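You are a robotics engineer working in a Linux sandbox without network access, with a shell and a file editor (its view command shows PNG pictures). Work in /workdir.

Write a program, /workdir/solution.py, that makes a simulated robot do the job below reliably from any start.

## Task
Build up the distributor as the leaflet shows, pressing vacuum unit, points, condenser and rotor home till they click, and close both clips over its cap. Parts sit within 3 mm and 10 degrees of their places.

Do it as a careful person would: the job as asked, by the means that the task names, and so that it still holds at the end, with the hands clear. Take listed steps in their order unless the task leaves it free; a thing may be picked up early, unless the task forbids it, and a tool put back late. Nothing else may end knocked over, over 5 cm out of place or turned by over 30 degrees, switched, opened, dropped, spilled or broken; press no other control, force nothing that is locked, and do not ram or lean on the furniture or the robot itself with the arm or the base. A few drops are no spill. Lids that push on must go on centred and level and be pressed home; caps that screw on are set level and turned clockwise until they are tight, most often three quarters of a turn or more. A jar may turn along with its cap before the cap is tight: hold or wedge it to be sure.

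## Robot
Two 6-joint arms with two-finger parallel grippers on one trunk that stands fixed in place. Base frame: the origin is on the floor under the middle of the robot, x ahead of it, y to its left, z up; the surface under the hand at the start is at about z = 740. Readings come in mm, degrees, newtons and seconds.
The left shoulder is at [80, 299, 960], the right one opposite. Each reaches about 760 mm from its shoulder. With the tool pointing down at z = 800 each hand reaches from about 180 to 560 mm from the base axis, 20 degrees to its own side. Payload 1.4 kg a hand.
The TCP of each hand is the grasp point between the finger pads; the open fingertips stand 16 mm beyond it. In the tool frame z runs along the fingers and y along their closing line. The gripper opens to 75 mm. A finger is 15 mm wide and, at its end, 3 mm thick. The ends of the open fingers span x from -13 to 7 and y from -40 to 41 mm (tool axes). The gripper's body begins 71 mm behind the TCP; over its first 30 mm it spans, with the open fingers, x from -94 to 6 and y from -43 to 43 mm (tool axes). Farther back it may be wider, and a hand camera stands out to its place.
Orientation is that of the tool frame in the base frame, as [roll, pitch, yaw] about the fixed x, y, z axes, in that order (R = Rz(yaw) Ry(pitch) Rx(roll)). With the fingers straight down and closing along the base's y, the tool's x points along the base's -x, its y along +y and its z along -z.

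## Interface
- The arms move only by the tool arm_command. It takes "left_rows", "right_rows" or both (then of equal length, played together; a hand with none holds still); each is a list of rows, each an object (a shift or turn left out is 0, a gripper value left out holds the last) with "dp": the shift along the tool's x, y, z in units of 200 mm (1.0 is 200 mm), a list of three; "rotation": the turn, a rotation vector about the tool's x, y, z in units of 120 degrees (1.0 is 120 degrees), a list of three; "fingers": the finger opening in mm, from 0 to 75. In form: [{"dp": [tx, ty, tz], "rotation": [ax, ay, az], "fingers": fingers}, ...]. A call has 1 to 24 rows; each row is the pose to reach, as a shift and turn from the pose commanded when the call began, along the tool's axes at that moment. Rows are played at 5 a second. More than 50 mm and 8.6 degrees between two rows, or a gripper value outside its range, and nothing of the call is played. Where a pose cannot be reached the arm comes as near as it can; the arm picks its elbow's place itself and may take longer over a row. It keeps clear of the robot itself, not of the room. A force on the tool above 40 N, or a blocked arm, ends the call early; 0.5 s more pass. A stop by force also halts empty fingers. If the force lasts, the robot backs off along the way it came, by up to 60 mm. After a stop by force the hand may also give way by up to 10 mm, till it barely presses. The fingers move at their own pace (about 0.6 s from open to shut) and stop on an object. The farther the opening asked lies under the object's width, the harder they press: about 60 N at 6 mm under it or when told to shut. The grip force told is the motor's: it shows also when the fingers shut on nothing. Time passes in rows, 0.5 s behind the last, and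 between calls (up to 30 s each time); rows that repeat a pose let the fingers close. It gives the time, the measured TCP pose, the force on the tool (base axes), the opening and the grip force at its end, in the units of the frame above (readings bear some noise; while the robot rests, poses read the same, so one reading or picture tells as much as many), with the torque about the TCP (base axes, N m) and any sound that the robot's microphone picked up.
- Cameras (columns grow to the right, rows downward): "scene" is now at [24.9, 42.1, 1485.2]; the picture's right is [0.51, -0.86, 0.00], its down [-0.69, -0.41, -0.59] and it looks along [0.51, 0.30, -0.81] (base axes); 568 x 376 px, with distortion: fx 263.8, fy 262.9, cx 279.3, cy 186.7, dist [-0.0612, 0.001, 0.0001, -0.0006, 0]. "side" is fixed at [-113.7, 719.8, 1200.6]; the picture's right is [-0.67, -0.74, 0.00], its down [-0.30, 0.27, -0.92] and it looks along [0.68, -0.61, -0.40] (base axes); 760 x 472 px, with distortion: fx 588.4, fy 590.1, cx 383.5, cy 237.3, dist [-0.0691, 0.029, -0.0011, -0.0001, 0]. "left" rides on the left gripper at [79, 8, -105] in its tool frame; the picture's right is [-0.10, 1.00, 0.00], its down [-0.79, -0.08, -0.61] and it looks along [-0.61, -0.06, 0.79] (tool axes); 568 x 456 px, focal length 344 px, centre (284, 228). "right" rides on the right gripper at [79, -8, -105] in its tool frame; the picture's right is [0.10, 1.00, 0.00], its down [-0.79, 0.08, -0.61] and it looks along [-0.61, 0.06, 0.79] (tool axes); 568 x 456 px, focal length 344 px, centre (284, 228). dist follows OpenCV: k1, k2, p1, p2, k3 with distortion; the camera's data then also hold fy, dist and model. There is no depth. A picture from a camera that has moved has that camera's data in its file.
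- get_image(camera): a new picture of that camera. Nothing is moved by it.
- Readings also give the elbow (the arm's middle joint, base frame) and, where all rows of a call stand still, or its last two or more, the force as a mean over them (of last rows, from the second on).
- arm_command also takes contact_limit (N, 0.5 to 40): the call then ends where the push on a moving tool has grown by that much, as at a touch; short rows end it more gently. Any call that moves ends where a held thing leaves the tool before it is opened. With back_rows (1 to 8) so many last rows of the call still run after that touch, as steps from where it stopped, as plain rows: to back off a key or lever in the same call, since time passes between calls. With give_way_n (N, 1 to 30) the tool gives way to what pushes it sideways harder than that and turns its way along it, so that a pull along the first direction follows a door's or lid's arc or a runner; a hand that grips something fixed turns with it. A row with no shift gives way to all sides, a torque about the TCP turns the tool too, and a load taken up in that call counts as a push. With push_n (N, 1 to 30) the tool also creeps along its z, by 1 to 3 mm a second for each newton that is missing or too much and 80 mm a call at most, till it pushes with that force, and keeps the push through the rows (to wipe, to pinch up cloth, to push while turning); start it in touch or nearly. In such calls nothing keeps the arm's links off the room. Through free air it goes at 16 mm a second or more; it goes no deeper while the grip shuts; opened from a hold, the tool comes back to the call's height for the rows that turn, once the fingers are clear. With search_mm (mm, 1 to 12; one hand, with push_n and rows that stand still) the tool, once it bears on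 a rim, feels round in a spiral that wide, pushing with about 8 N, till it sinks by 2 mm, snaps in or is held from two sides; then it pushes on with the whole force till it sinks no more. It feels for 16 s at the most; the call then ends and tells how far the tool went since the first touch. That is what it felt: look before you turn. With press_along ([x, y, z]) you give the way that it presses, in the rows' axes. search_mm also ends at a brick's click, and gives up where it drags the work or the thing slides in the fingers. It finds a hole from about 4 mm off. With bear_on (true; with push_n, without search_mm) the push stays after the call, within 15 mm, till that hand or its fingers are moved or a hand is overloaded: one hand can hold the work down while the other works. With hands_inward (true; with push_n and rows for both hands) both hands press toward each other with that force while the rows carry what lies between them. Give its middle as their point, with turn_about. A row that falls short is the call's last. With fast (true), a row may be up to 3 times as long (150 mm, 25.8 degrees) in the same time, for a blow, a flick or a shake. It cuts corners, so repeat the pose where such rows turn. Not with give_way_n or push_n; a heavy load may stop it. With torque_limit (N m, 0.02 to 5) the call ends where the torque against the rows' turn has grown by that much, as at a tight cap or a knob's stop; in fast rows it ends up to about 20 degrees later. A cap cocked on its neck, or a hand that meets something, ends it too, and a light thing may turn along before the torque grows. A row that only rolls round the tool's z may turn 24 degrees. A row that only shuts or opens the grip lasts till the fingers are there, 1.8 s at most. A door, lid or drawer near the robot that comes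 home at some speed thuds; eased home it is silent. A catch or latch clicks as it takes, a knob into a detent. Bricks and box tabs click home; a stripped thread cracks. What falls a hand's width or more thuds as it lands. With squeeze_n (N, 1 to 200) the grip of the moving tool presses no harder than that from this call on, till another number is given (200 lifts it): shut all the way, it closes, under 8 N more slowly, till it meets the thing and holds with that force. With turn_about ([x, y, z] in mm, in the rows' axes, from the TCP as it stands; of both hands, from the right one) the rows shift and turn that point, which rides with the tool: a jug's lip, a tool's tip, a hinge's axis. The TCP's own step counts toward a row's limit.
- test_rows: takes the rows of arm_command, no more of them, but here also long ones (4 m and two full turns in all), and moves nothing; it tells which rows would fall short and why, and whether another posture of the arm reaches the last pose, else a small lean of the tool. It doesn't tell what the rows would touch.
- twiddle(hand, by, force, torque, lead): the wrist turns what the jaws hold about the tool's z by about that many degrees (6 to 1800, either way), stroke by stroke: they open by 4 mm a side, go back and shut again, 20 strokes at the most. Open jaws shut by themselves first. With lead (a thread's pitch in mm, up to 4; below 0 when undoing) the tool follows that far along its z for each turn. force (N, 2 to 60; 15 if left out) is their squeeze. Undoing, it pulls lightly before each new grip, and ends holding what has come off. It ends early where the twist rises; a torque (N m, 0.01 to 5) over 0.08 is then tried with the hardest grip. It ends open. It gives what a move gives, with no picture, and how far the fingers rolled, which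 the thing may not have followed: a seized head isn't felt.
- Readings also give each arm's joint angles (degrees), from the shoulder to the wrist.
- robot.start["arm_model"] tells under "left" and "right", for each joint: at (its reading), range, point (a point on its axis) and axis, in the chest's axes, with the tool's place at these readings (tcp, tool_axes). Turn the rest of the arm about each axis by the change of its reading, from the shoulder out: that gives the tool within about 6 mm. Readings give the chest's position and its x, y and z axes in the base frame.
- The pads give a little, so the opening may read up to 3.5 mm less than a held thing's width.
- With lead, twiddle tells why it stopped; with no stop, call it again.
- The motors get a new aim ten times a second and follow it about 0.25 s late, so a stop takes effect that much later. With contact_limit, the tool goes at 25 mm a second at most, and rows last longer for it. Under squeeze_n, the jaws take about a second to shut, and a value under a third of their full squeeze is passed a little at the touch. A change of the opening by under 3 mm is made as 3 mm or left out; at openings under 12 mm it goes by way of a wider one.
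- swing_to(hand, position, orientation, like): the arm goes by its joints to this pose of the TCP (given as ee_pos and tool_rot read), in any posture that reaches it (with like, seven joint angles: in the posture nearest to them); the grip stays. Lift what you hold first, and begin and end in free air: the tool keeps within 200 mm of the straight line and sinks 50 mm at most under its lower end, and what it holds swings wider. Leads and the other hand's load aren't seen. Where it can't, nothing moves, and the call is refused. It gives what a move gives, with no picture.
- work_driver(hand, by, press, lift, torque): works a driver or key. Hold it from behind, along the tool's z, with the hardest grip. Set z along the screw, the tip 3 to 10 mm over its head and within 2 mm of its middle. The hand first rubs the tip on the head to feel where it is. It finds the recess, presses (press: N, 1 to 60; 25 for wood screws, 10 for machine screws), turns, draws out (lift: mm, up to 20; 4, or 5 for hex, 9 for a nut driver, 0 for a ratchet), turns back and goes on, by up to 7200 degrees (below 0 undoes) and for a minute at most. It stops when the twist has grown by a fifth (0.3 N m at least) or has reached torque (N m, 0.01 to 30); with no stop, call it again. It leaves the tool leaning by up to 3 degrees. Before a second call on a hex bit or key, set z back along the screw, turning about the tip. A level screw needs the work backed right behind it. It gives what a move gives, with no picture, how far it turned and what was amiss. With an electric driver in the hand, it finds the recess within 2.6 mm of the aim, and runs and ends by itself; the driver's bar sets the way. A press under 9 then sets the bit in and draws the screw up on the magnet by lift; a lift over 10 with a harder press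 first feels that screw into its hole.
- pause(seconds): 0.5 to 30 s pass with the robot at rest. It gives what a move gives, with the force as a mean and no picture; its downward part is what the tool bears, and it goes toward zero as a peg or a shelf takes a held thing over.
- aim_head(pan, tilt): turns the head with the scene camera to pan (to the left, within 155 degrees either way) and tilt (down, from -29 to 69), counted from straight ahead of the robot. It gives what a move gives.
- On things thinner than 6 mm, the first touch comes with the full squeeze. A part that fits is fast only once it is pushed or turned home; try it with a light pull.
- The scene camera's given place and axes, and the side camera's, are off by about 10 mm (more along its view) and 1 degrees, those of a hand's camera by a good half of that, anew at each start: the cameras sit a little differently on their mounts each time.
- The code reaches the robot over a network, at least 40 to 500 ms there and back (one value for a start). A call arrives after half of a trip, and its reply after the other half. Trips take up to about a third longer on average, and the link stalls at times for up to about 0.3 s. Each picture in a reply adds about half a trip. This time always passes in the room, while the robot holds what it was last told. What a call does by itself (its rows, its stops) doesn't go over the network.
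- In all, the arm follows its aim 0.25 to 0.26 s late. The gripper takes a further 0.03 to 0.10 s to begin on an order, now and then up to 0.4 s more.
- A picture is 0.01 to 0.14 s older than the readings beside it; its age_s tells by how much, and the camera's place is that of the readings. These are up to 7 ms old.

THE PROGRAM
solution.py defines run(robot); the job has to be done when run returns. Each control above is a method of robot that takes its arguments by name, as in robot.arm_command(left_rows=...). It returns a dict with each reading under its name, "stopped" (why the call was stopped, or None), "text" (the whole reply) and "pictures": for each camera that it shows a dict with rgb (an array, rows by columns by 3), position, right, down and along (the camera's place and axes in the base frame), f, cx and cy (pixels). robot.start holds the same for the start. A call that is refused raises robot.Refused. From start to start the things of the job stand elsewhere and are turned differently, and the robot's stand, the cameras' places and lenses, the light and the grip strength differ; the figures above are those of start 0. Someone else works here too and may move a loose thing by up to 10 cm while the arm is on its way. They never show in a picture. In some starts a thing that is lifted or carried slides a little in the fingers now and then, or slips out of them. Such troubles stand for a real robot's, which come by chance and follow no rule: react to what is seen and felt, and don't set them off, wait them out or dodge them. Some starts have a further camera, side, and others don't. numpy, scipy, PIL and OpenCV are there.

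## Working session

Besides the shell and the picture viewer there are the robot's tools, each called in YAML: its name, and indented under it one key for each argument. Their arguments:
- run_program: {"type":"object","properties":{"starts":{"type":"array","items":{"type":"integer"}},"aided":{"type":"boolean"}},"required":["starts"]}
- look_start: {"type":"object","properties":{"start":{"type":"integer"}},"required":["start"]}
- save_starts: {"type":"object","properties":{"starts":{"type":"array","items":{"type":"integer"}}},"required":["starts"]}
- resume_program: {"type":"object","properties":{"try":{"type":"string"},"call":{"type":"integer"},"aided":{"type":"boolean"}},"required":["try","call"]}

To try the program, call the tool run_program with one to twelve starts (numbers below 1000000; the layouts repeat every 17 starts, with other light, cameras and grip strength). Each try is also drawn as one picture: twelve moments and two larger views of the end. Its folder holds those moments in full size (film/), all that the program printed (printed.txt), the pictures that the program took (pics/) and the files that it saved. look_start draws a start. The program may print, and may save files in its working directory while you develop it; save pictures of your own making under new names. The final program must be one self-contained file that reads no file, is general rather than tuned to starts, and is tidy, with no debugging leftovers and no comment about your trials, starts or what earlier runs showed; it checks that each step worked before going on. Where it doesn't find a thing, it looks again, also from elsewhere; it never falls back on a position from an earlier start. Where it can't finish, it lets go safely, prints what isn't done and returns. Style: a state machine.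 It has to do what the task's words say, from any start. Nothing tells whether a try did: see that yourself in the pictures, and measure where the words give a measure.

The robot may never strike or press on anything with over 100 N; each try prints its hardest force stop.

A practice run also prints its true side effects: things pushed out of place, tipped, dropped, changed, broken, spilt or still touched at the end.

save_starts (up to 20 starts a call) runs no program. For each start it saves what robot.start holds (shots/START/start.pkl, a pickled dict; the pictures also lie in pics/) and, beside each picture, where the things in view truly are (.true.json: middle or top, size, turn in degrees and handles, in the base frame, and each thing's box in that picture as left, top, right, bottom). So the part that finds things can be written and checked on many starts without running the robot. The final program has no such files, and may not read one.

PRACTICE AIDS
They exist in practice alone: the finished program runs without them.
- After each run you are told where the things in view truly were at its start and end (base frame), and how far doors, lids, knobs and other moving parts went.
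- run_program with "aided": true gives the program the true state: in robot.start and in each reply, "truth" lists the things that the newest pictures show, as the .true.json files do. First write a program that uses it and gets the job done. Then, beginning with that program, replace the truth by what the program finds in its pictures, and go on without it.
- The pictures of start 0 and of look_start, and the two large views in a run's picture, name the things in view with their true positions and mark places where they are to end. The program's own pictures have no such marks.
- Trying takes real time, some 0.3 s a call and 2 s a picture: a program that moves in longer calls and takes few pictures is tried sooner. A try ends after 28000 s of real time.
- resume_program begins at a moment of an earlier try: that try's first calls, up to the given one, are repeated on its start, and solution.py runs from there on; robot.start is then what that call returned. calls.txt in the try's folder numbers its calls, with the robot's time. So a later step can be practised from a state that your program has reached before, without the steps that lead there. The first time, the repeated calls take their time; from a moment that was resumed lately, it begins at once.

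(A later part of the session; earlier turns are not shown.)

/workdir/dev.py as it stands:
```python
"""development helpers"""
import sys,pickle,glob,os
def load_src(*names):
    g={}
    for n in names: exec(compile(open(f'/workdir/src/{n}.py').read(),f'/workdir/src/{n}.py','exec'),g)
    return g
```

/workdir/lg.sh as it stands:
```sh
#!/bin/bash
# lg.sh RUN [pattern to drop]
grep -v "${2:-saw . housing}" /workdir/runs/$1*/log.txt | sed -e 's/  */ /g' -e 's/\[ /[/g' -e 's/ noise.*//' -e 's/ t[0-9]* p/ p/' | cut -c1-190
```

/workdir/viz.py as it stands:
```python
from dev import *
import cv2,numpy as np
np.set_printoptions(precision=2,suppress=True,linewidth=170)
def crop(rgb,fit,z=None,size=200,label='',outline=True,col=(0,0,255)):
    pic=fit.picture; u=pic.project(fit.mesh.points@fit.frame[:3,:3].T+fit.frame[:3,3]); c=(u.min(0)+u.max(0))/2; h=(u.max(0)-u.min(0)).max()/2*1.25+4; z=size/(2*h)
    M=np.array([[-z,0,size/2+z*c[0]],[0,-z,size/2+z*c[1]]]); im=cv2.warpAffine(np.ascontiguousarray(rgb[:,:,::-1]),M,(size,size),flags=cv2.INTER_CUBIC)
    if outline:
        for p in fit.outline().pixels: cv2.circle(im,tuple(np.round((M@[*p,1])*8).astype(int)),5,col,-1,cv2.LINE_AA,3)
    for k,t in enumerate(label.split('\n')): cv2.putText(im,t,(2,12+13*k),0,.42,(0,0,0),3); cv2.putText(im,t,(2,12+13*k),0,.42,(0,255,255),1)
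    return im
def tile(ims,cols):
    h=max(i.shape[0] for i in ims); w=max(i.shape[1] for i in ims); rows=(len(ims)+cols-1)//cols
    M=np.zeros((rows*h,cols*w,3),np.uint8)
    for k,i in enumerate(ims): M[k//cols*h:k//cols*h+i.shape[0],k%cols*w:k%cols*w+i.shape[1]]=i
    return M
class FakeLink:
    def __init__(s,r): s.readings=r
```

```bash
cd /workdir && ./lg.sh 022 "saw . \(housing\|vac\|plate\|points\)\|glide\|held" | tail -42 | head -37; python3 - <<'P'
import cv2,glob,numpy as np
from viz import tile
fs=sorted(glob.glob('/workdir/runs/022*/fits/*'))
pick=lambda p,k:[f for f in fs if f'_p{p:03d}_' in f and k in f][:1]
L=pick(71,'held')+pick(72,'held')+pick(73,'points')+pick(74,'points')+pick(75,'points')+pick(78,'points')+pick(82,'held')+[f for f in fs if 'conden' in f][-4:]+fs[-3:]
cv2.imwrite('/workdir/v/a.png',tile([cv2.imread(f) for f in L],7))
P
```

```text
[305 p88] SIGHT miss [-0.86 -1.22 12.08] rot [1.2 -1.2 0.5] F [2.6 -1.4 0.3] truth [([463.0, -1.0, 838.0], 92.0, 0)]
[310 p89] SIGHT miss [2.03 -0.6 4.89] rot [-0.5 1.3 -0.2] F [1.2 -0.5 3.9] truth [([466.0, -1.0, 831.0], 92.0, 1)]
[313 p90] SIGHT miss [-1.43 -1.37 13.82] rot [0.7 -0.4 0.9] F [4.4 -2.8 -0.6] truth [([463.0, -2.0, 840.0], 92.0, 0)]
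[316 p91] NOT SEEN housing 0.26 0.67 0.27
[316 p91] SIGHT miss [2.1 0.27 4.85] rot [-1. 0.9 -1.1] F [0.7 -1. 2.8] truth [([466.0, 0.0, 831.0], 91.0, 1)]
[319 p92] SIGHT miss [-0.82 -0.24 10.77] rot [2.5 -0.8 -0. ] F [4. -3.6 -0.5] truth [([463.0, 0.0, 837.0], 92.0, 1)]
[324 p93] SIGHT miss [0.71 2.53 4.81] rot [-2.4 1.3 0.3] F [0.1 1.5 3.4] truth [([464.0, 2.0, 831.0], 92.0, 2)]
[327 p94] SIGHT miss [-1.41 -2.55 13.65] rot [2.3 -0.9 -0.2] F [0.4 -1.2 0. ] truth [([463.0, -2.0, 840.0], 92.0, 1)]
[332 p95] SIGHT miss [2.9 0.71 4.87] rot [-1.1 0.7 -0.2] F [4.2 -3.2 1.6] truth [([467.0, 1.0, 831.0], 92.0, 1)]
[336 p96] SIGHT miss [-1.38 -2.87 10.81] rot [0.5 -1. 0.8] F [-1.3 -0.8 0.3] truth [([463.0, -3.0, 837.0], 93.0, 1)]
[339 p97] SIGHT miss [-0.02 -0.45 1.56] rot [1.6 0.8 -0.8] F [-0.6 -0.9 4.3] truth [([464.0, -1.0, 828.0], 92.0, 1)]
[339 p97] STATE press 
[341 p97] push 4 miss [-0.05 1.08 0.75] F [-4.4 2. 4.2] clicks 1
[342 p97] TEXT None snap [] []
[342 p97] push 10.0 miss [-0.96 0.39 0.1 ] F [3.3 -1. 7. ] clicks 2
[343 p97] push 0 miss [0.24 0.88 1.02] F [2.7 -1.7 0.8] clicks 2
[344 p98] SIGHT miss [0.45 1.17 0.67] rot [-3.6 0.4 0.2] F [2.7 -1.7 0.8] truth [([464.0, 0.0, 827.0], 92.0, 0)]
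[346 p98] STATE check 
[348 p99] saw l condenser 0.44 0.52 0.95 at [466.96 0.88 828.38] miss [-0.63 0.13 1.89 -1.58 2.63 2.3 ]
[350 p100] saw l condenser 0.49 0.76 0.98 at [466.58 1.02 827.9 ] miss [0.67 -0.44 -0.35 -0.39 -0.3 -1.4 ]
[352 p101] saw l condenser 0.49 0.58 0.88 at [466.81 0.78 827.09] miss [0.38 0.32 -0.89 -0.01 -0.18 0.16]
[355 p102] saw l condenser 0.54 0.64 1.00 at [466.92 0.93 827.18] miss [-0.34 -0.51 0.18 -0.72 1.15 0.31]
[359 p103] saw r condenser 0.53 0.42 0.97 at [466.96 0.96 827.18] miss [-0.17 0.06 0.19 0.4 -0.15 -0.29]
[361 p104] saw r condenser 0.46 0.71 0.98 at [466.9 0.92 827.12] miss [0.28 0.2 0.1 0.23 -0.45 -0.15]
[361 p104] STATE choose 
[361 p104] STATE approach shaft right tilt -44/20 w11.6 cost 4.4 final True from [356.89 -77.32 762.07] to [465.63 26.49 779.3 ]
[365 p105] saw r shaft 0.48 0.68 0.84 at [356.91 -77.45 761.16] miss [1.45 -0.02 -0.67 0. 0. 0. ]
[365 p105] STATE grip 
[367 p106] saw r shaft 0.52 0.72 0.91 at [356.81 -77.33 760.72] miss [0.14 -0.27 -0.71 -0.05 0.1 -0.26]
[372 p107] STATE convey 
[372 p107] STATE line_up shaft right tilt -46/20 w11.6 cost 2.3 final True from [356.81 -77.33 760.72] to [465.63 26.48 779.3 ]
[372 p107] Traceback (most recent call last):
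 File "solution.py", line 2090, in run
 describe(job, state); checkpoint(job, state); was = state.__name__; state = state()
 ~~~~~^^
 File "solution.py", line 1904, in line_up
 self.travel(arm, arm.reach(self.seat_pose(self.seat.depth + 20)))
```

View /workdir/v/a.png

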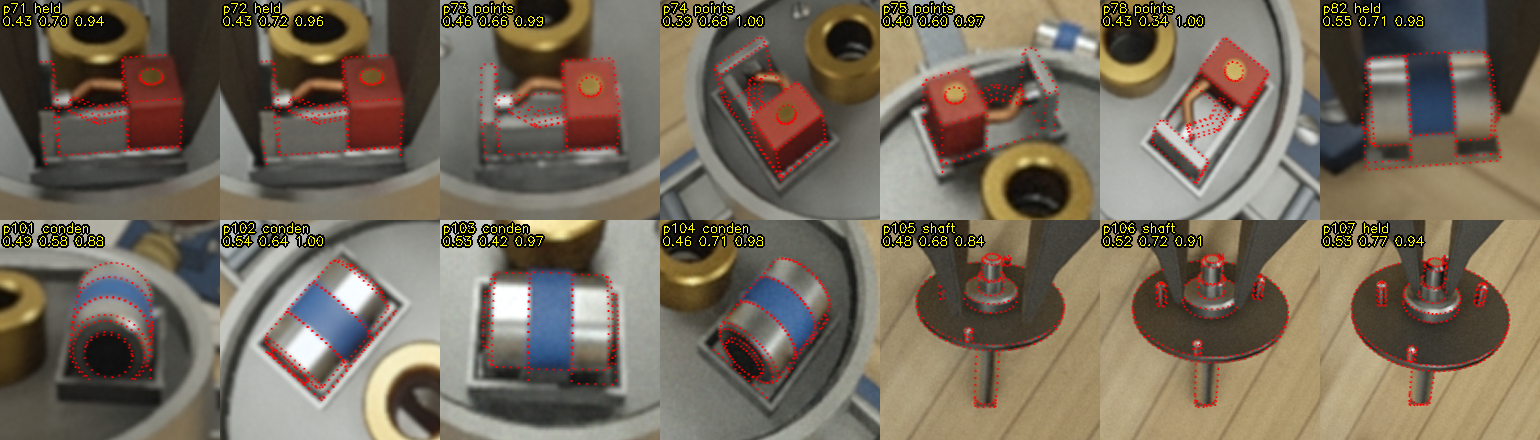

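```bash
cd /workdir && ls && wc -l src/*.py && cat src/h_job.py
```

```text
__pycache__
ba.py
ba0.pkl
ba1.pkl
build.sh
ck.py
crops.py
dev.py
exp
fing.pkl
fm.py
house.pkl
house2.pkl
kfit.py
kin0.py
lag.py
lg.sh
mdl.py
mk.sh
mont.py
parts0.pkl
parts1.pkl
pics
plot.py
runs
sfm.py
shade.py
shots
solution.py
src
start0
t1.py
t10.py
t11.py
t12.py
t13.py
t14.py
t15.py
t16.py
t2.py
t3.py
t4.py
t5.py
t6.py
t7.py
t8.py
t9.py
tab.py
v
viz.py
   200 src/a_geom.py
   154 src/b_models.py
   321 src/c_fit.py
   254 src/d_arm.py
   261 src/e_world.py
   328 src/f_plan.py
   162 src/g_crew.py
   260 src/h_job.py
    86 src/kin0.py
   126 src/z_dev.py
  2152 total
# ----------------------------------------------------------------------------------------------
# The job as a state machine: each state does one step, checks it and returns the next state
# ----------------------------------------------------------------------------------------------

HOVER = 55
GRIP_SPREAD = np.array([1.0, 0.7, 1.0, 2.0, 4.0, 3.0])
RETRY_OFFSETS = [(0, 0), (0, 0), (1.2, 0), (-1.2, 0), (0, 1.2), (0, -1.2), (2.2, 0), (-2.2, 0)]


class Job(Crew):
    def __init__(self, robot):
        super().__init__(robot)
        self.step, self.seated = 0, []
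        self.part = self.move = self.last_place = None
        self.setbacks = collections.Counter()

    @property
    def seat(self):
        return SEATS[self.step]

    @property
    def base(self):
        return self.world.find(self.seat.base)[0]

    @property
    def loose(self):
        return [thing for thing in self.world.things if thing.kind in GRASPS and thing not in self.seated]

    def others(self, *parts):
        return [thing for thing in self.world.things if thing not in parts]

    def start(self):
        self.survey()
        return self.choose

    def free_spots(self, part):
        """Some places on the bare bench where a part could be laid down for a new grasp."""
        housing = self.housing.frame
        places = carry(housing, [(x, y, 0) for x in range(-170, 60, 25) for y in range(-380, 381, 25)
                                 if math.hypot(x, y) > 160])
        needed = part.kind.mesh.radius + 35
        places = np.array([place for place in places if place[0] > 270
                           and points_gap(self.others(part), place[None] + 15 * UP, 200) > needed])
        handy = [(360, 0), (400, 150), (400, -150), (400, 300), (400, -300), part.middle[:2]]
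        return np.unique([places[np.linalg.norm(places[:, :2] - near, axis=1).argmin()] for near in handy], axis=0)

    def planner(self, part, others, seat=None):
        seat = seat or next(seat for seat in SEATS[self.step:] if seat.kind is part.kind)
        base = self.housing.frame
        if seat.base is not HOUSING:
            placed = [thing.frame for thing in self.seated if thing.kind is seat.base]
            base = placed[0] if placed else base @ [s for s in SEATS if s.kind is seat.base][-1].frames[0]
        return Planner(self.arms, others, part, seat, base)

    def choose(self):
        """Picks the next part and plans its move."""
        if self.step == len(SEATS):
            return self.close_clips
        plans = []
        for part in (thing for thing in self.loose if thing.kind is self.seat.kind):
            planner = self.planner(part, self.others(part))
            move = planner.plan(planner.picks(), self.free_spots(part))
            if move:
                plans.append((move.cost + 4 * (not move.final), part, move))
        if not plans:
            raise Setback(f"no way was found to seat the {self.seat.kind.name}")
        _, self.part, self.move = min(plans, key=lambda plan: plan[0])
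        return self.approach

    def grasp_pose(self, height):
        return shift(0, 0, height) @ self.part.frame @ self.move.grasp.tool

    def approach(self):
        """Hovers over the part and makes sure that it still lies as planned."""
        arm, planned = self.move.arm, self.part
        self.travel(arm, raised(arm, self.grasp_pose(0), HOVER), self.move.grasp.opening)
        view = self.look(arm)
        if norm(planned.middle - self.housing.middle) < 170:
            self.world.track(view, self.housing)
        self.part = self.find_again(view, planned)
        if self.part is None:
            raise Setback(f"the {planned.kind.name} is no longer where it was")
        moved = carry(self.part.frame, planned.kind.mesh.points) - carry(planned.frame, planned.kind.mesh.points)
        return self.grip if np.linalg.norm(moved, axis=1).max() < 7 else self.choose

    def find_again(self, view, old):
        """Replaces a thing on the bench by what a view shows at its place or nearby."""
        world, kind = self.world, old.kind
        world.things.remove(old)
        self.last_place = old.middle
        same = world.fit(view, Thing(kind, old.frame, resting_doubt(kind, old.frame, 3, 5)))
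        same = same and same.slide().settle()
        fits = [world.identify(view, kind, old.middle, kind.rests)]
        if not any(fit and fit.convincing for fit in [same] + fits):
            world.cover(view)
            near = np.linalg.norm(GRID - old.middle, axis=2) < 140
            fits += [world.identify(view, kind, point, kind.rests) for point in world.spots(view, kind, near)]
        best = max((fit for fit in fits if fit and fit.convincing), key=lambda fit: fit.score, default=None)
        if same and same.plausible and (best is None or same.score > best.score - 0.04):
            best = same
        return best and world.add(view, kind, best)

    def grip(self):
        """Goes down round the part, closes the fingers and lifts it."""
        arm, grasp, part = self.move.arm, self.move.grasp, self.part
        arm.glide(self.grasp_pose(18), 4)
        if not self.world.track(self.look(arm), part):
            raise Setback(f"the {part.kind.name} is not between the fingers")
        arm.glide(self.grasp_pose(0))
        held = inv(arm.tool) @ part.frame
        arm.set_fingers(0)
        if not grasp.width - 5 < arm.opening < grasp.width + 4:
            raise Setback(f"the fingers did not close on the {part.kind.name} as they should")
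        held = shift(0, -carry(held, grasp.middle)[1], 0) @ held
        arm.load = Thing(part.kind, held, doubt_about(held, carry(held, grasp.middle), GRIP_SPREAD))
        self.world.things.remove(part)
        arm.glide(shift(0, 0, 12) @ arm.tool, 2.5, learn=False)
        arm.go([raised(arm, arm.tool, 30)])
        self.inspect(self.look(arm))
        return self.convey

    def inspect(self, view):
        """Measures how the load sits in the fingers."""
        arm, load = view.arm, view.arm.load
        back = inv(arm.mount)
        others = self.world.screens(view, load.kind, arm.tool @ load.frame, load)
        fit = Fit(view.picture, load.kind.mesh, back @ load.prior, load.doubt, others)
        fit.frame = back @ load.frame
        fit.settle()
        wide = doubt_about(load.frame, np.zeros(3), GRIP_SPREAD * [4, 1, 4, 2, 3, 2])
        slipped = Fit(view.picture, load.kind.mesh, back @ load.frame, wide, others).slide().settle()
        if slipped.score > fit.score + 0.04:
            fit = slipped
            load.frame = arm.mount @ fit.frame
            load.anchor(wide / 4)
        self.noted(view, fit)
        if not fit.plausible:
            raise Setback(f"the {load.kind.name} is not seen in the fingers")
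        load.frame = arm.mount @ fit.frame

    def noted(self, view, fit):
        pass

    def convey(self):
        """Plans again with the grasp as it turned out."""
        arm, planned = self.move.arm, self.move
        grasp = planned.grasp
        grasp = Grasp(inv(arm.load.frame), grasp.middle, grasp.width, grasp.play, firm=grasp.firm)
        planner, held = self.planner(self.part, self.world.things), {(arm, grasp): 0}
        move = planner.seatings(held).get((arm, grasp)) if planned.final else None
        self.move = move or planner.relay(held, self.free_spots(self.part))
        if self.move is None:
            raise Setback(f"the {self.part.kind.name} sits badly in the fingers")
        return self.line_up if self.move.final else self.set_down

    def set_down(self):
        """Lays the part on the bench."""
        arm, kind, goal = self.move.arm, self.part.kind, self.move.goal
        self.travel(arm, raised(arm, goal @ inv(arm.load.frame), 25))
        self.inspect(self.look(arm))
        arm.glide(shift(0, 0, -1) @ goal @ inv(arm.load.frame))
        self.let_go(kind.lying_near(goal), resting_doubt(kind, goal, 6, 10))
        return self.choose

    def let_go(self, frame, doubt):
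        arm = self.move.arm
        arm.set_fingers(self.move.grasp.opening)
        self.part, arm.load = Thing(self.part.kind, frame, doubt), None
        self.world.things.append(self.part)
        arm.glide(shift(0, 0, 18) @ arm.tool, 3, learn=False)

    @property
    def way(self):
        return self.base.frame[:3, :3] @ self.seat.way

    @property
    def goal(self):
        return min((self.base.frame @ frame for frame in self.seat.frames),
                   key=lambda frame: norm(step_between(frame, self.move.goal)))

    def seat_pose(self, out, aside=(0, 0)):
        """The tool's pose with the part so far out of its seat, and aside as the camera has it."""
        tool = self.goal @ inv(self.move.arm.load.frame)
        across = unit(np.cross(self.way, tool[:3, :3] @ self.move.arm.mount[:3, 2]))
        return shift(*(-self.way * out + aside[0] * np.cross(across, self.way) + aside[1] * across)) @ tool

    def offset(self, aside=(0, 0)):
        """How far the load is out of its seat, and how far off the line that leads there."""
        arm = self.move.arm
        miss = ((arm.tool - self.seat_pose(0, aside)) @ arm.load.frame)[:3, 3]
        return -miss @ self.way, norm(np.cross(miss, self.way))

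    def sight(self):
        """Measures the load and its base."""
        view = self.look(self.move.arm)
        self.inspect(view)
        if not any([self.world.track(view, thing) for thing in dict.fromkeys([self.housing, self.base])]):
            raise Setback("the housing is not seen from the seat")

    def hold_at(self, gap, aside=(0, 0), slack=0.6):
        """Brings the load onto the line into its seat, a gap before the mouth."""
        for _ in range(3):
            self.move.arm.glide(self.seat_pose(self.seat.depth + gap, aside))
            if self.offset(aside)[1] < slack:
                break

    def line_up(self):
        """Brings the part before the mouth of its seat."""
        arm = self.move.arm
        self.travel(arm, arm.reach(self.seat_pose(self.seat.depth + 20)))
        self.hold_at(13, slack=3)
        self.sight()
        return self.insert

    def push(self, force, out, peaks=(1,)):
        """Presses the load along its way, at a place so far out of its seat."""
        arm = self.move.arm
        arm.bear(arm.reach(self.seat_pose(out)), force * self.way, self.goal[:3, 3], peaks)

    def insert(self):
        """Slides the part in, and tries again a little aside where it stays on the rim."""
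        arm, seat = self.move.arm, self.seat
        for aside in RETRY_OFFSETS:
            self.hold_at(7, aside, 1.5)
            self.sight()
            self.hold_at(3, aside)
            arm.glide(self.seat_pose(max(seat.depth - 8, seat.let_go - 2), aside), 0.8, learn=False)
            self.sight()
            if self.offset()[0] < seat.depth - 1.5:
                return self.press
            self.hold_at(11, slack=5)
        raise Setback(f"the {seat.kind.name} does not go in")

    def press(self):
        """Presses the part home and lets go of it."""
        arm, seat, clicks = self.move.arm, self.seat, self.link.clicks
        arm.glide(self.seat_pose(seat.let_go), 2, learn=False)
        self.push(4, seat.let_go)
        for force in (10, 14, 18, 22, 26) if seat.clicks else ():
            self.push(4, 0, (force / 4, force / 4, force / 4, 1))
            if self.link.clicks > clicks:
                break
        self.push(0, self.offset()[0] + 1)
        self.sight()
        self.let_go(self.goal, doubt_about(self.goal, self.goal[:3, 3], [1, 1, 2, 2, 2, 5]))
        return self.check

    def check(self):
        arm = self.move.arm
        arm.go([raised(arm, arm.tool, 35)])
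        view = self.look(arm)
        self.world.track(view, self.housing)
        self.world.track(view, self.part)
        self.step += 1
        if self.step == len(SEATS) or self.seat.kind is not SHAFT or self.part.kind is not SHAFT:
            self.seated.append(self.part)
        return self.choose

    def close_clips(self):
        return None
```

```bash
cd /workdir && cat src/d_arm.py
```

```text
# ----------------------------------------------------------------------------------------------
# The arms: kinematics, and moves that allow for soft joints with friction
# ----------------------------------------------------------------------------------------------

JOINT_LOW = np.array([-148, -88, 22, -88, 2, -118.0])
JOINT_HIGH = np.array([173, 118, 175, 88, 178, 118.0])
STIFFNESS = np.array([80, 80, 80, 10, 10, 10]) * DEG
FRICTION = np.array([0.22, 0.7, 0.3, 0.25, 0.35, 0.3])
FOREARM, FOREARM_ANGLE = math.hypot(245, 60), heading((245, 60))

# An arm's errors: the shift of its foot, its joints' zeros, their sag per metre of lever, and the
# step from the wrist's nominal tool to the fingers.
ERRORS_MEAN = np.array([0] * 9 + [0, 1.5, 0.3, 4.5, 4.5, 0] + [-1.9, 0, -1.8, 0, 0, 0])
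ERRORS_SPREAD = np.array([9, 9, 6] + [1.5, 1.5, 1.5, 2.5, 2, 2] + [0.01, 0.8, 0.8, 2.5, 3, 0.01]
                         + [1, 1, 1.5, 0.2, 0.2, 0.2])


class Setback(Exception):
    """A step did not go as planned."""


def link_frames(side, joints):
    """The frames of the six joints and of the tool."""
    frames = [pose(rz(-side * joints[0]), (60, 300 * side, 960))]
    for link in ((ry(joints[1]), (20, 0, 0)), (ry(joints[2] - 90), (0, 0, 264)), (ry(joints[3] - 90), (245, 0, 60)),
                 (rx(side * (joints[4] - 90)), (0, 0, -74)), (rz(side * joints[5]),), (DOWN, (-44, 0, -166.3))):
        frames.append(frames[-1] @ pose(*link))
    return np.array(frames)


def joint_axes(side, frames):
    return frames[range(6), :3, [2, 1, 1, 1, 0, 2]] * np.array([-side, 1, 1, 1, side, side])[:, None]


def joint_slopes(side, frames, frame):
    """The step that a frame on the hand takes, in its own axes, per degree of each joint."""
    axes = joint_axes(side, frames)
    shifts = np.cross(axes, frame[:3, 3] - frames[:6, :3, 3]) * DEG
    return np.hstack([shifts @ frame[:3, :3], axes @ frame[:3, :3]]).T


def levers(side, joints):
    """The lever of the hand's weight about each joint, in metres."""
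    frames = link_frames(side, joints)
    reach, axes = carry(frames[6], (-34, 0, -100)) - frames[:6, :3, 3], joint_axes(side, frames)
    return (reach[:, 0] * axes[:, 1] - reach[:, 1] * axes[:, 0]) / 1000


def nominal_joints(side, tool):
    """The joint angles for a tool pose, or None where it is out of reach."""
    wrist = carry(tool, (-44, 0, -166.3)) - (60, 300 * side, 960)
    turn = rz(-heading(wrist)) @ tool[:3, :3] @ DOWN
    pitch, roll = heading((turn[2, 2], turn[0, 2])), -math.asin(min(max(turn[1, 2], -1), 1)) / DEG
    out, up = math.hypot(*wrist[:2]) - 20 + 74 * sin(pitch), wrist[2] + 74 * cos(pitch)
    straight = (out ** 2 + up ** 2 - 264 ** 2 - FOREARM ** 2) / (2 * 264 * FOREARM)
    if abs(straight) > 1:
        return None
    bend = math.acos(straight) / DEG
    shoulder = heading((up, out)) - heading((264 + FOREARM * straight, FOREARM * sin(bend)))
    elbow = bend + FOREARM_ANGLE
    return np.array([-side * heading(wrist), shoulder, elbow, wrap(pitch - shoulder - elbow + 180),
                     90 + side * roll, side * heading((turn[1, 1], turn[1, 0]))])


def joint_room(joints):
    """How many degrees the joint nearest to its limit has left."""
    return -1.0 if joints is None else float(np.minimum(joints - JOINT_LOW, JOINT_HIGH - joints).min())


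def nominal_mount(side):
    along = unit([-0.6092, -0.0597 * side, 0.7907])
    down = unit(np.cross(along, [-0.0975 * side, 0.9952, 0]))
    return pose(np.array([np.cross(down, along), down, along]).T, (79.3, 7.7 * side, -104.8))


class Link:
    """The line to the robot: keeps the newest readings and counts the clicks heard."""

    def __init__(self, robot):
        self.robot, self.readings, self.clicks = robot, robot.start, 0

    def call(self, control, **arguments):
        try:
            self.readings = getattr(self.robot, control)(**arguments)
        except self.robot.Refused as refusal:
            raise Setback(f"{control} was refused: {refusal}") from None
        self.clicks += any(sound in str(self.readings.get("heard")) for sound in ("snap", "click"))
        return self.readings

    def picture(self, camera):
        return Picture(self.robot.get_image(camera=camera)["pictures"][camera])


class Arm:
    """One arm. Joint angles are those that it reads; poses are the true ones, as far as known."""

    def __init__(self, link, name):
        self.link, self.name, self.side = link, name, 1 if name == "left" else -1
        self.foot = np.array([60, 300 * self.side, TABLE])
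        self.errors = ERRORS_MEAN.copy()
        self.mount = nominal_mount(self.side)
        self.lead, self.novelty = np.array([FRICTION, -FRICTION]), np.full((2, 6), 0.75)
        self.aim, self.aim_known = self.joints, False
        self.load, self.tweak = None, np.eye(4)

    def reading(self, key):
        return self.link.readings[f"{self.name}_{key}"]

    @property
    def joints(self):
        turn = Rotation.from_euler("xyz", self.reading("tool_rot"), degrees=True).as_matrix()
        joints = np.delete(self.reading("joint angles"), 2)
        frames = link_frames(self.side, joints)
        slopes = joint_slopes(self.side, frames, frames[6])
        miss = step_between(frames[6], pose(turn, self.reading("ee_pos")))
        trust = slopes.T * [0.2, 0.2, 0.2, 1, 1, 1]
        return joints + np.linalg.solve(trust @ slopes + np.eye(6), trust @ miss)

    @property
    def opening(self):
        return self.reading("opening")

    @property
    def force(self):
        return np.array(self.link.readings.get(f"{self.name}_mean force", self.reading("wrist_force")))

    @property
    def tool(self):
        return self.tool_at(self.joints) @ self.tweak

    def true_frames(self, joints):
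        frames = link_frames(self.side, joints + self.errors[3:9] + self.errors[9:15] * levers(self.side, joints))
        frames[:, :3, 3] += self.errors[:3]
        frames[6] = frames[6] @ step_pose(self.errors[15:])
        return frames

    def tool_at(self, joints):
        return self.true_frames(joints)[6]

    def camera_slopes(self, joints):
        """The camera's pose, and the step that it takes for each of the arm's errors."""
        frames = self.true_frames(joints)
        camera = frames[6] @ self.mount
        slopes = joint_slopes(self.side, frames, camera)
        return camera, np.hstack([np.vstack([camera[:3, :3].T, np.zeros((3, 3))]), slopes,
                                  slopes * levers(self.side, joints), adjoint(inv(self.mount))])

    def joints_for(self, tool):
        """The joint angles that truly put the tool there, or None."""
        bare = shift(*-self.errors[:3]) @ tool @ inv(step_pose(self.errors[15:]))
        joints = nominal_joints(self.side, bare)
        if joints is None:
            return None
        joints -= self.errors[3:9]
        return joints - self.errors[9:15] * levers(self.side, joints)

    def reach(self, tool):
        joints = self.joints_for(tool @ inv(self.tweak))
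        if joint_room(joints) < 0:
            raise Setback(f"the {self.name} arm cannot reach a pose")
        return joints

    def strain(self, force, point):
        """How far the joints must be aimed beyond their places to press with a force at a point."""
        slopes = joint_slopes(self.side, self.true_frames(self.joints), pose(at=point))
        return slopes[:3].T @ force / (1000 * DEG * STIFFNESS)

    def burden(self):
        """The strain that carries the load."""
        if self.load is None:
            return np.zeros(6)
        return self.strain(self.load.kind.weight * UP, carry(self.tool, self.load.middle))

    def play(self, aims, fingers=None, **options):
        """Aims the joints at these angles in turn, five a second."""
        steps, last = [], self.aim
        for aim in aims:
            aim = np.clip(aim, JOINT_LOW - [0, 0, 4, 0, 0, 0], JOINT_HIGH)
            way = step_between(link_frames(self.side, last)[6], link_frames(self.side, aim)[6])
            count = math.ceil(max(norm(way[:3]) / 44, norm(way[3:]) / 8, 0.5))
            steps += list(np.linspace(last, aim, count + 1)[1:])
            last = aim
        for first in range(0, len(steps), 24):
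            start = link_frames(self.side, self.aim)[6]
            ways = [step_between(start, link_frames(self.side, aim)[6]) for aim in steps[first:first + 24]]
            rows = [{"dp": (way[:3] / 200).tolist(), "rotation": (way[3:] / 120).tolist()} for way in ways]
            if fingers is not None:
                rows[0]["fingers"] = float(fingers)
            reply = self.link.call("arm_command", **{f"{self.name}_rows": rows}, **options)
            self.aim = steps[first + len(rows) - 1]
            if reply["stopped"] or "out of reach" in reply["text"]:
                self.aim, self.aim_known = self.joints, False
                raise Setback(f"the {self.name} arm was stopped: {reply['stopped'] or 'out of reach'}")

    def swing(self, joints):
        """Goes to these joint angles through free air, which also makes the aim known."""
        tool = link_frames(self.side, joints)[6]
        angles = Rotation.from_matrix(tool[:3, :3]).as_euler("xyz", degrees=True)
        reply = self.link.call("swing_to", hand=self.name, position=tool[:3, 3].tolist(),
                               orientation=angles.tolist(), like=np.insert(joints, 2, 0).tolist())
        self.aim_known = not reply["stopped"]
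        self.aim = joints if self.aim_known else self.joints

    def set_fingers(self, opening, **options):
        self.play([self.aim] * 4, fingers=min(max(opening, 0), 75), **options)

    def line(self, goal, pace):
        """Joint angles along a straight line to a tool pose, at so many millimetres a row."""
        start = self.tool
        way = step_between(start, goal)
        count = math.ceil(max(norm(way[:3]), 3 * norm(way[3:]), 0.01) / pace)
        return [self.reach(blend(start, goal, k / count)) for k in range(1, count + 1)]

    def follow(self, path, learn=True):
        """Goes along joint angles, aiming each joint ahead by as much as friction holds it back."""
        start, strain = self.joints, self.burden()
        lead, aims, place = np.clip(self.aim - start - strain, self.lead[1], self.lead[0]), [], start
        for index, joints in enumerate(path):
            ahead = path[min(index + 3, len(path) - 1)] - place
            lead = np.where(ahead > 0.06, self.lead[0], np.where(ahead < -0.06, self.lead[1], lead))
            if not aims:
                rows = math.ceil(np.abs(start + lead + strain - self.aim).max() / 0.4)
                aims += list(np.linspace(self.aim, start + lead + strain, min(rows, 6) + 1)[1:])
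            aims.append(joints + lead + strain)
            place = joints
        self.play(aims)
        if learn:
            lag = np.clip(self.aim - self.joints - strain, -1.8, 1.8)
            for row, moved in enumerate((lead == self.lead[0], lead == self.lead[1])):
                moved &= np.abs(path[-1] - start) > 0.1
                self.lead[row, moved] += (self.novelty[row] * (lag - self.lead[row]))[moved]
                self.novelty[row, moved] = np.maximum(0.35, 0.6 * self.novelty[row, moved])

    def bear(self, joints, force, point, peaks=(1,)):
        """Eases the aim over to press at these joint angles with a force, times each peak in turn."""
        aims = [self.aim]
        for peak in peaks:
            strain = self.strain(peak * force, point)
            aim = joints + strain + np.clip(2 * strain, self.lead[1], self.lead[0])
            aims += list(np.linspace(aims[-1], aim, min(math.ceil(np.abs(aim - aims[-1]).max() / 0.7), 6) + 2)[1:])
        self.play(aims[1:])

    def go(self, corners):
        """Goes briskly from one set of joint angles to the next, and slows down toward the last."""
        path, self.novelty = [self.joints], np.full((2, 6), 0.75)
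        for corner in corners:
            way = step_between(self.tool_at(path[-1]), self.tool_at(corner))
            count = math.ceil(max(norm(way[:3]) / 28, norm(way[3:]) / 6.5, np.abs(corner - path[-1]).max() / 6) - 0.02)
            path += list(np.linspace(path[-1], corner, count + 1)[1:])
        if len(path) > 1:
            self.follow(path[1:-1] + [path[-2] + share * (path[-1] - path[-2]) for share in (0.6, 0.85, 1)], learn=False)

    def glide(self, goal, pace=1.5, learn=True):
        self.follow(self.line(goal, pace), learn=learn)
```

```bash
cd /workdir && cat src/b_models.py
```

```text
# ----------------------------------------------------------------------------------------------
# The things of the job. The housing's origin is on the bench under its bowl; its vacuum socket
# opens toward -x and its clips stand at +y and -y.
# ----------------------------------------------------------------------------------------------

BENCH, ALLOY, BLUE, STEEL, DARK, BRASS, RED, ORANGE, MAROON, BLACK, BEECH, PAPER = range(12)

CLIP_PIVOT = (0, 56.2, 66)
CLIP_OPEN = 75
FINGER_Z = np.array([-71, -62, -50, -35, -20, -8, 2, 10, 16])
FINGER_FAR = np.array([-94, -92, -64.6, -48.8, -35.8, -24.9, -15.3, -8.2, -2.8])
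FINGER_NEAR = 7.8
FINGER_THICK = np.array([24, 24, 22.4, 16.7, 10.5, 7.2, 5, 3.8, 2.2])


def housing_solids():
    flat = np.radians(np.linspace(-35.7, 35.7, 9))
    bowl = [(14, 58), (14, 68), (46.1, 68), (46.1, 84), (43, 84), (41.6, 82.6), (41.6, 74), (7.8, 74),
            (6.2, 72.4), (6.2, 44)]
    socket = [(10.8, 20), (10.8, 43.5), (6.2, 43.5), (6.1, 43.4), (6.1, 29.5)]
    return [box(-48, 48, -62, 62, 0, 7.6, BLUE), box(-21, 21, -23.4, 23.4, 7.6, 33, BLUE),
            lathe(bowl, [ALLOY] * 8 + [BLACK], 48), placed(lathe(socket, [ALLOY] * 3 + [BLACK]), ry(-90), (0, 0, 54)),
            loft([np.stack([41.6 * np.cos(flat), 41.6 * np.sin(flat), 0 * flat + z], 1) for z in (74, 81.4)], ALLOY),
            *both_ways(box(45.75, 49.7, -10.9, 10.9, 70, 82.4, ALLOY), box(7, 9, 44, 60, 60.4, 69.2, ALLOY),
                       box(-9, -7, 44, 60, 60.4, 69.2, ALLOY),
                       *[placed(lathe([(4.9, 7.6), (4.9, 8.6)], STEEL, 14), at=(35.6, y, 0)) for y in (-50.2, 50.2)])]


def clip_solids():
    return [box(-5.9, 5.9, -0.7, 0.7, 0, 34.6, STEEL), box(-5.9, 5.9, -6.4, 0, 32.4, 34.6, STEEL),
            placed(box(-5.9, 5.9, -0.7, 0.7, 0, 13, STEEL), rx(-40), (0, 0, 36))]


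def vacuum_solids():
    profile = [(2.1, -62.6), (3.7, -57), (3, -57), (3, -49.6), (16.5, -48), (21.9, -43.8), (21.9, -38.4),
               (22.6, -38.4), (22.6, -35.3), (21.9, -35.3), (21.9, -29.3), (18.3, -26.4), (9.9, -24.9),
               (9.9, -12.7), (5.9, -12.7), (5.9, 0)]
    return [placed(lathe(profile, [BRASS] * 14 + [STEEL], 28), ry(90))]


def plate_solids():
    def pocket(y, a, b):
        return loft([rectangle(-a - wall, a + wall, y - b - wall, y + b + wall, z)
                     for wall, z in ((1.1, 4), (1.1, 8.4), (0, 7.3), (0, 4))], STEEL, caps=False)

    return [flatted(lathe([(7.5, 0), (41, 0), (41, 4), (7.5, 4)], STEEL, 48, caps=False), high=33),
            lathe([(11.6, 4), (11.6, 18), (7.5, 18), (6.3, 16.5), (6.3, 0)], BRASS, 24, caps=False),
            pocket(25.5, 14.75, 7.75), pocket(-25.5, 12.7, 8.65),
            *[placed(lathe([(3, 4), (3, 5.1)], STEEL, 12), at=(x, 0, 0)) for x in (-32.1, 25.1)]]


def points_solids():
    return [box(-14, 14, -7, 7, 0, 3.2, STEEL), box(-13.9, -3.2, -6.7, 6.7, 3.2, 16.7, RED),
            box(11.1, 14, -6.9, 6.9, 3.2, 16.8, STEEL), placed(lathe([(2.3, 16.7), (2.3, 17)], BRASS, 12), at=(-8.5, 0, 0)),
            *[placed(lathe([(1.7, 0), (1.7, 6.5)], ORANGE, 8), rz(turn) @ ry(90), (x, y, 10)) for x, y, turn in ((-3.2, 2, 10), (2.5, 3, -35))]]


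def condenser_solids():
    half = [(4.7, 12), (4.7, 11), (7.1, 11), (7.9, 10.2), (7.9, 3.85), (8.1, 3.85)]
    can = lathe([(r, -z) for r, z in half] + half[::-1], [BLACK] + [STEEL] * 3 + [BLUE] * 3 + [STEEL] * 3 + [BLACK])
    return [box(-12, 12, -8, 8, 0, 1.7, STEEL), placed(can, ry(90), (0, 0, 8.8)),
            box(-3.9, 3.9, -8.2, 8.2, 1.7, 7.5, STEEL)]


def shaft_solids():
    stem = [(5.9, 6.3), (5.9, 59), (9.75, 59), (9.75, 69), (35, 69), (35, 72), (12.6, 72), (12.6, 76.9),
            (5.8, 76.9), (5.8, 84.3), (4.6, 84.3), (4.6, 92.5), (3.2, 94)]
    return [flatted(lathe([(5.9, 0), (5.9, 6.3)], STEEL), -2.05, 2.05),
            lathe(stem, [STEEL] * 3 + [DARK] * 3 + [STEEL] * 6, 32),
            *both_ways(placed(lathe([(2.2, 72), (2.2, 81.7), (0.7, 83.3)], STEEL, 10), at=(0, 22, 0)),
                       placed(lathe([(1.65, 72), (1.65, 77)], STEEL, 8), at=(31.3, -10.7, 0)))]


def weight_solids():
    def section(inner, outer):
        return np.array([[*inner, 0], [*inner, 8.5], [*outer, 8.5], [*outer, 0]])

    nose = [section((22 - 7.65 * cos(a), -7.65 * sin(a)), (22 + 7.65 * cos(a), -7.65 * sin(a))) for a in (80, 60, 40, 20)]
    body = [section((14.3 * cos(a), 14.3 * sin(a)), (29.6 * cos(a), 29.6 * sin(a))) for a in np.linspace(0, 95, 13)]
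    return [loft(nose + body, DARK), placed(lathe([(2.7, -0.05), (2.7, 8.55)], BLACK, 12), at=(22, 0, 0))]


def rotor_solids():
    return [lathe([(12, 0), (12, 16.7)], ORANGE, 28), box(0, 27.6, -6.7, 6.7, 9.9, 16.7, ORANGE),
            box(-3.3, 30.5, -3.4, 3.4, 16.7, 17.9, BRASS)]


def cap_solids():
    def tower(radius, low, top):
        return lathe([(radius, low), (radius, top), (3.2, top), (3.2, top - 8)], [MAROON, MAROON, BLACK], 16)

    wall = [(50.5, 0), (50.5, 6.2), (47.6, 10.7), (44.2, 64.5), (39, 67.7), (22, 70), (8, 72)]
    return [lathe(wall, MAROON, 48), tower(8.6, 70, 99.7), *both_ways(box(-7.8, 7.8, 44, 53, 13.3, 21, MAROON)),
            *[placed(tower(6, 64.5, 81.6), at=rz(60 * k) @ [33, 0, 0]) for k in range(6)]]


def block_solids():
    return [box(-22, 22, -22, 22, 0, 40, BEECH), lathe([(7, 35), (7, 40.05)], BLACK, 16)]


def leaflet_solids():
    return [placed(box(0, 2, -210, 210, 0, 297, PAPER), ry(27))]


def hand_mesh(opening):
    inner = opening / 2 + np.array([2, 2, 1.5, 1, 0.5, 0, 0, 0, 0])
    back = opening / 2 + np.array([2, 2, 3, 2.3, 1.5, 0.7, 0, 0, 0])
    edge = [8, 8, 8, 7, 6, 5, 4, 3, 1.5]
    rings = [np.array([[FINGER_FAR[k], back[k], z], [6.4, inner[k], z], [FINGER_NEAR, inner[k] + FINGER_THICK[k], z],
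                       [FINGER_FAR[k], back[k] + edge[k], z]]) for k, z in enumerate(FINGER_Z)]
    return Mesh(loft(rings, BLACK), loft([ring[::-1] * [1, -1, 1] for ring in rings], BLACK),
                box(-94, 8, -70, 70, -90, -64, BLACK))


class Kind:
    """A kind of thing: its shape and the ways in which it can lie on the bench."""

    def __init__(self, name, solids, key, weight=0.0, rests=(np.eye(3),), period=360, lookalike=360, axis=None):
        self.name, self.mesh, self.key, self.weight = name, Mesh(*solids), key, weight
        self.period, self.lookalike, self.axis = period, lookalike, axis
        self.rests = [self.resting(rot) for rot in rests]
        self.cloud = self.mesh.cloud(1.2 + self.mesh.radius / 32)
        self.tree = cKDTree(self.cloud)

    def resting(self, rot):
        """The pose with this turn that has the thing's middle over the origin and its foot at z = 0."""
        x, y, _ = rot @ self.mesh.middle
        return pose(rot, (-x, -y, -(self.mesh.points @ rot[2]).min()))

    def lying_near(self, frame):
        """The pose of rest on the bench that is nearest to a frame."""
        rot = frame[:3, :3]
        if self.axis is None:
            up = max((rot @ rest[2, :3] for rest in self.rests), key=lambda up: up[2])
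            rot = rotmat(unit(np.cross(up, UP)) * angle_between(up, UP)) @ rot
        elif self is VACUUM:
            rot = rz(heading(rot[:, 0])) @ ry(angle_between(rot[:, 0], UP) - 90)
        return shift(*carry(frame, self.mesh.middle)[:2], TABLE) @ self.resting(rot)


LEVEL = np.eye(3)
HOUSING = Kind("housing", housing_solids(), BLUE)
CLIP = Kind("clip", clip_solids(), STEEL)
LEAFLET = Kind("leaflet", leaflet_solids(), PAPER)
BLOCK = Kind("block", block_solids(), BEECH, period=90)
VACUUM = Kind("vacuum unit", vacuum_solids(), BRASS, 0.6, (LEVEL, ry(28), ry(-46)), axis=(1, 0, 0))
PLATE = Kind("plate", plate_solids(), STEEL, 1.8, lookalike=20)
POINTS = Kind("points", points_solids(), RED, 0.2, (rx(90), rx(-90), LEVEL, rx(180), ry(90), ry(-90)))
CONDENSER = Kind("condenser", condenser_solids(), STEEL, 0.2, (LEVEL, rx(90)), period=180)
SHAFT = Kind("shaft", shaft_solids(), DARK, 1.8, (ry(65), LEVEL, ry(20), ry(40), ry(145)), period=180, lookalike=30,
             axis=(0, 0, 1))
WEIGHT = Kind("weight", weight_solids(), DARK, 0.4, (LEVEL, rx(180)))
ROTOR = Kind("rotor", rotor_solids(), ORANGE, 0.15, (LEVEL, rx(180), rx(90), rx(-90)))
CAP = Kind("cap", cap_solids(), MAROON, 1.5, period=180, lookalike=20)
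```

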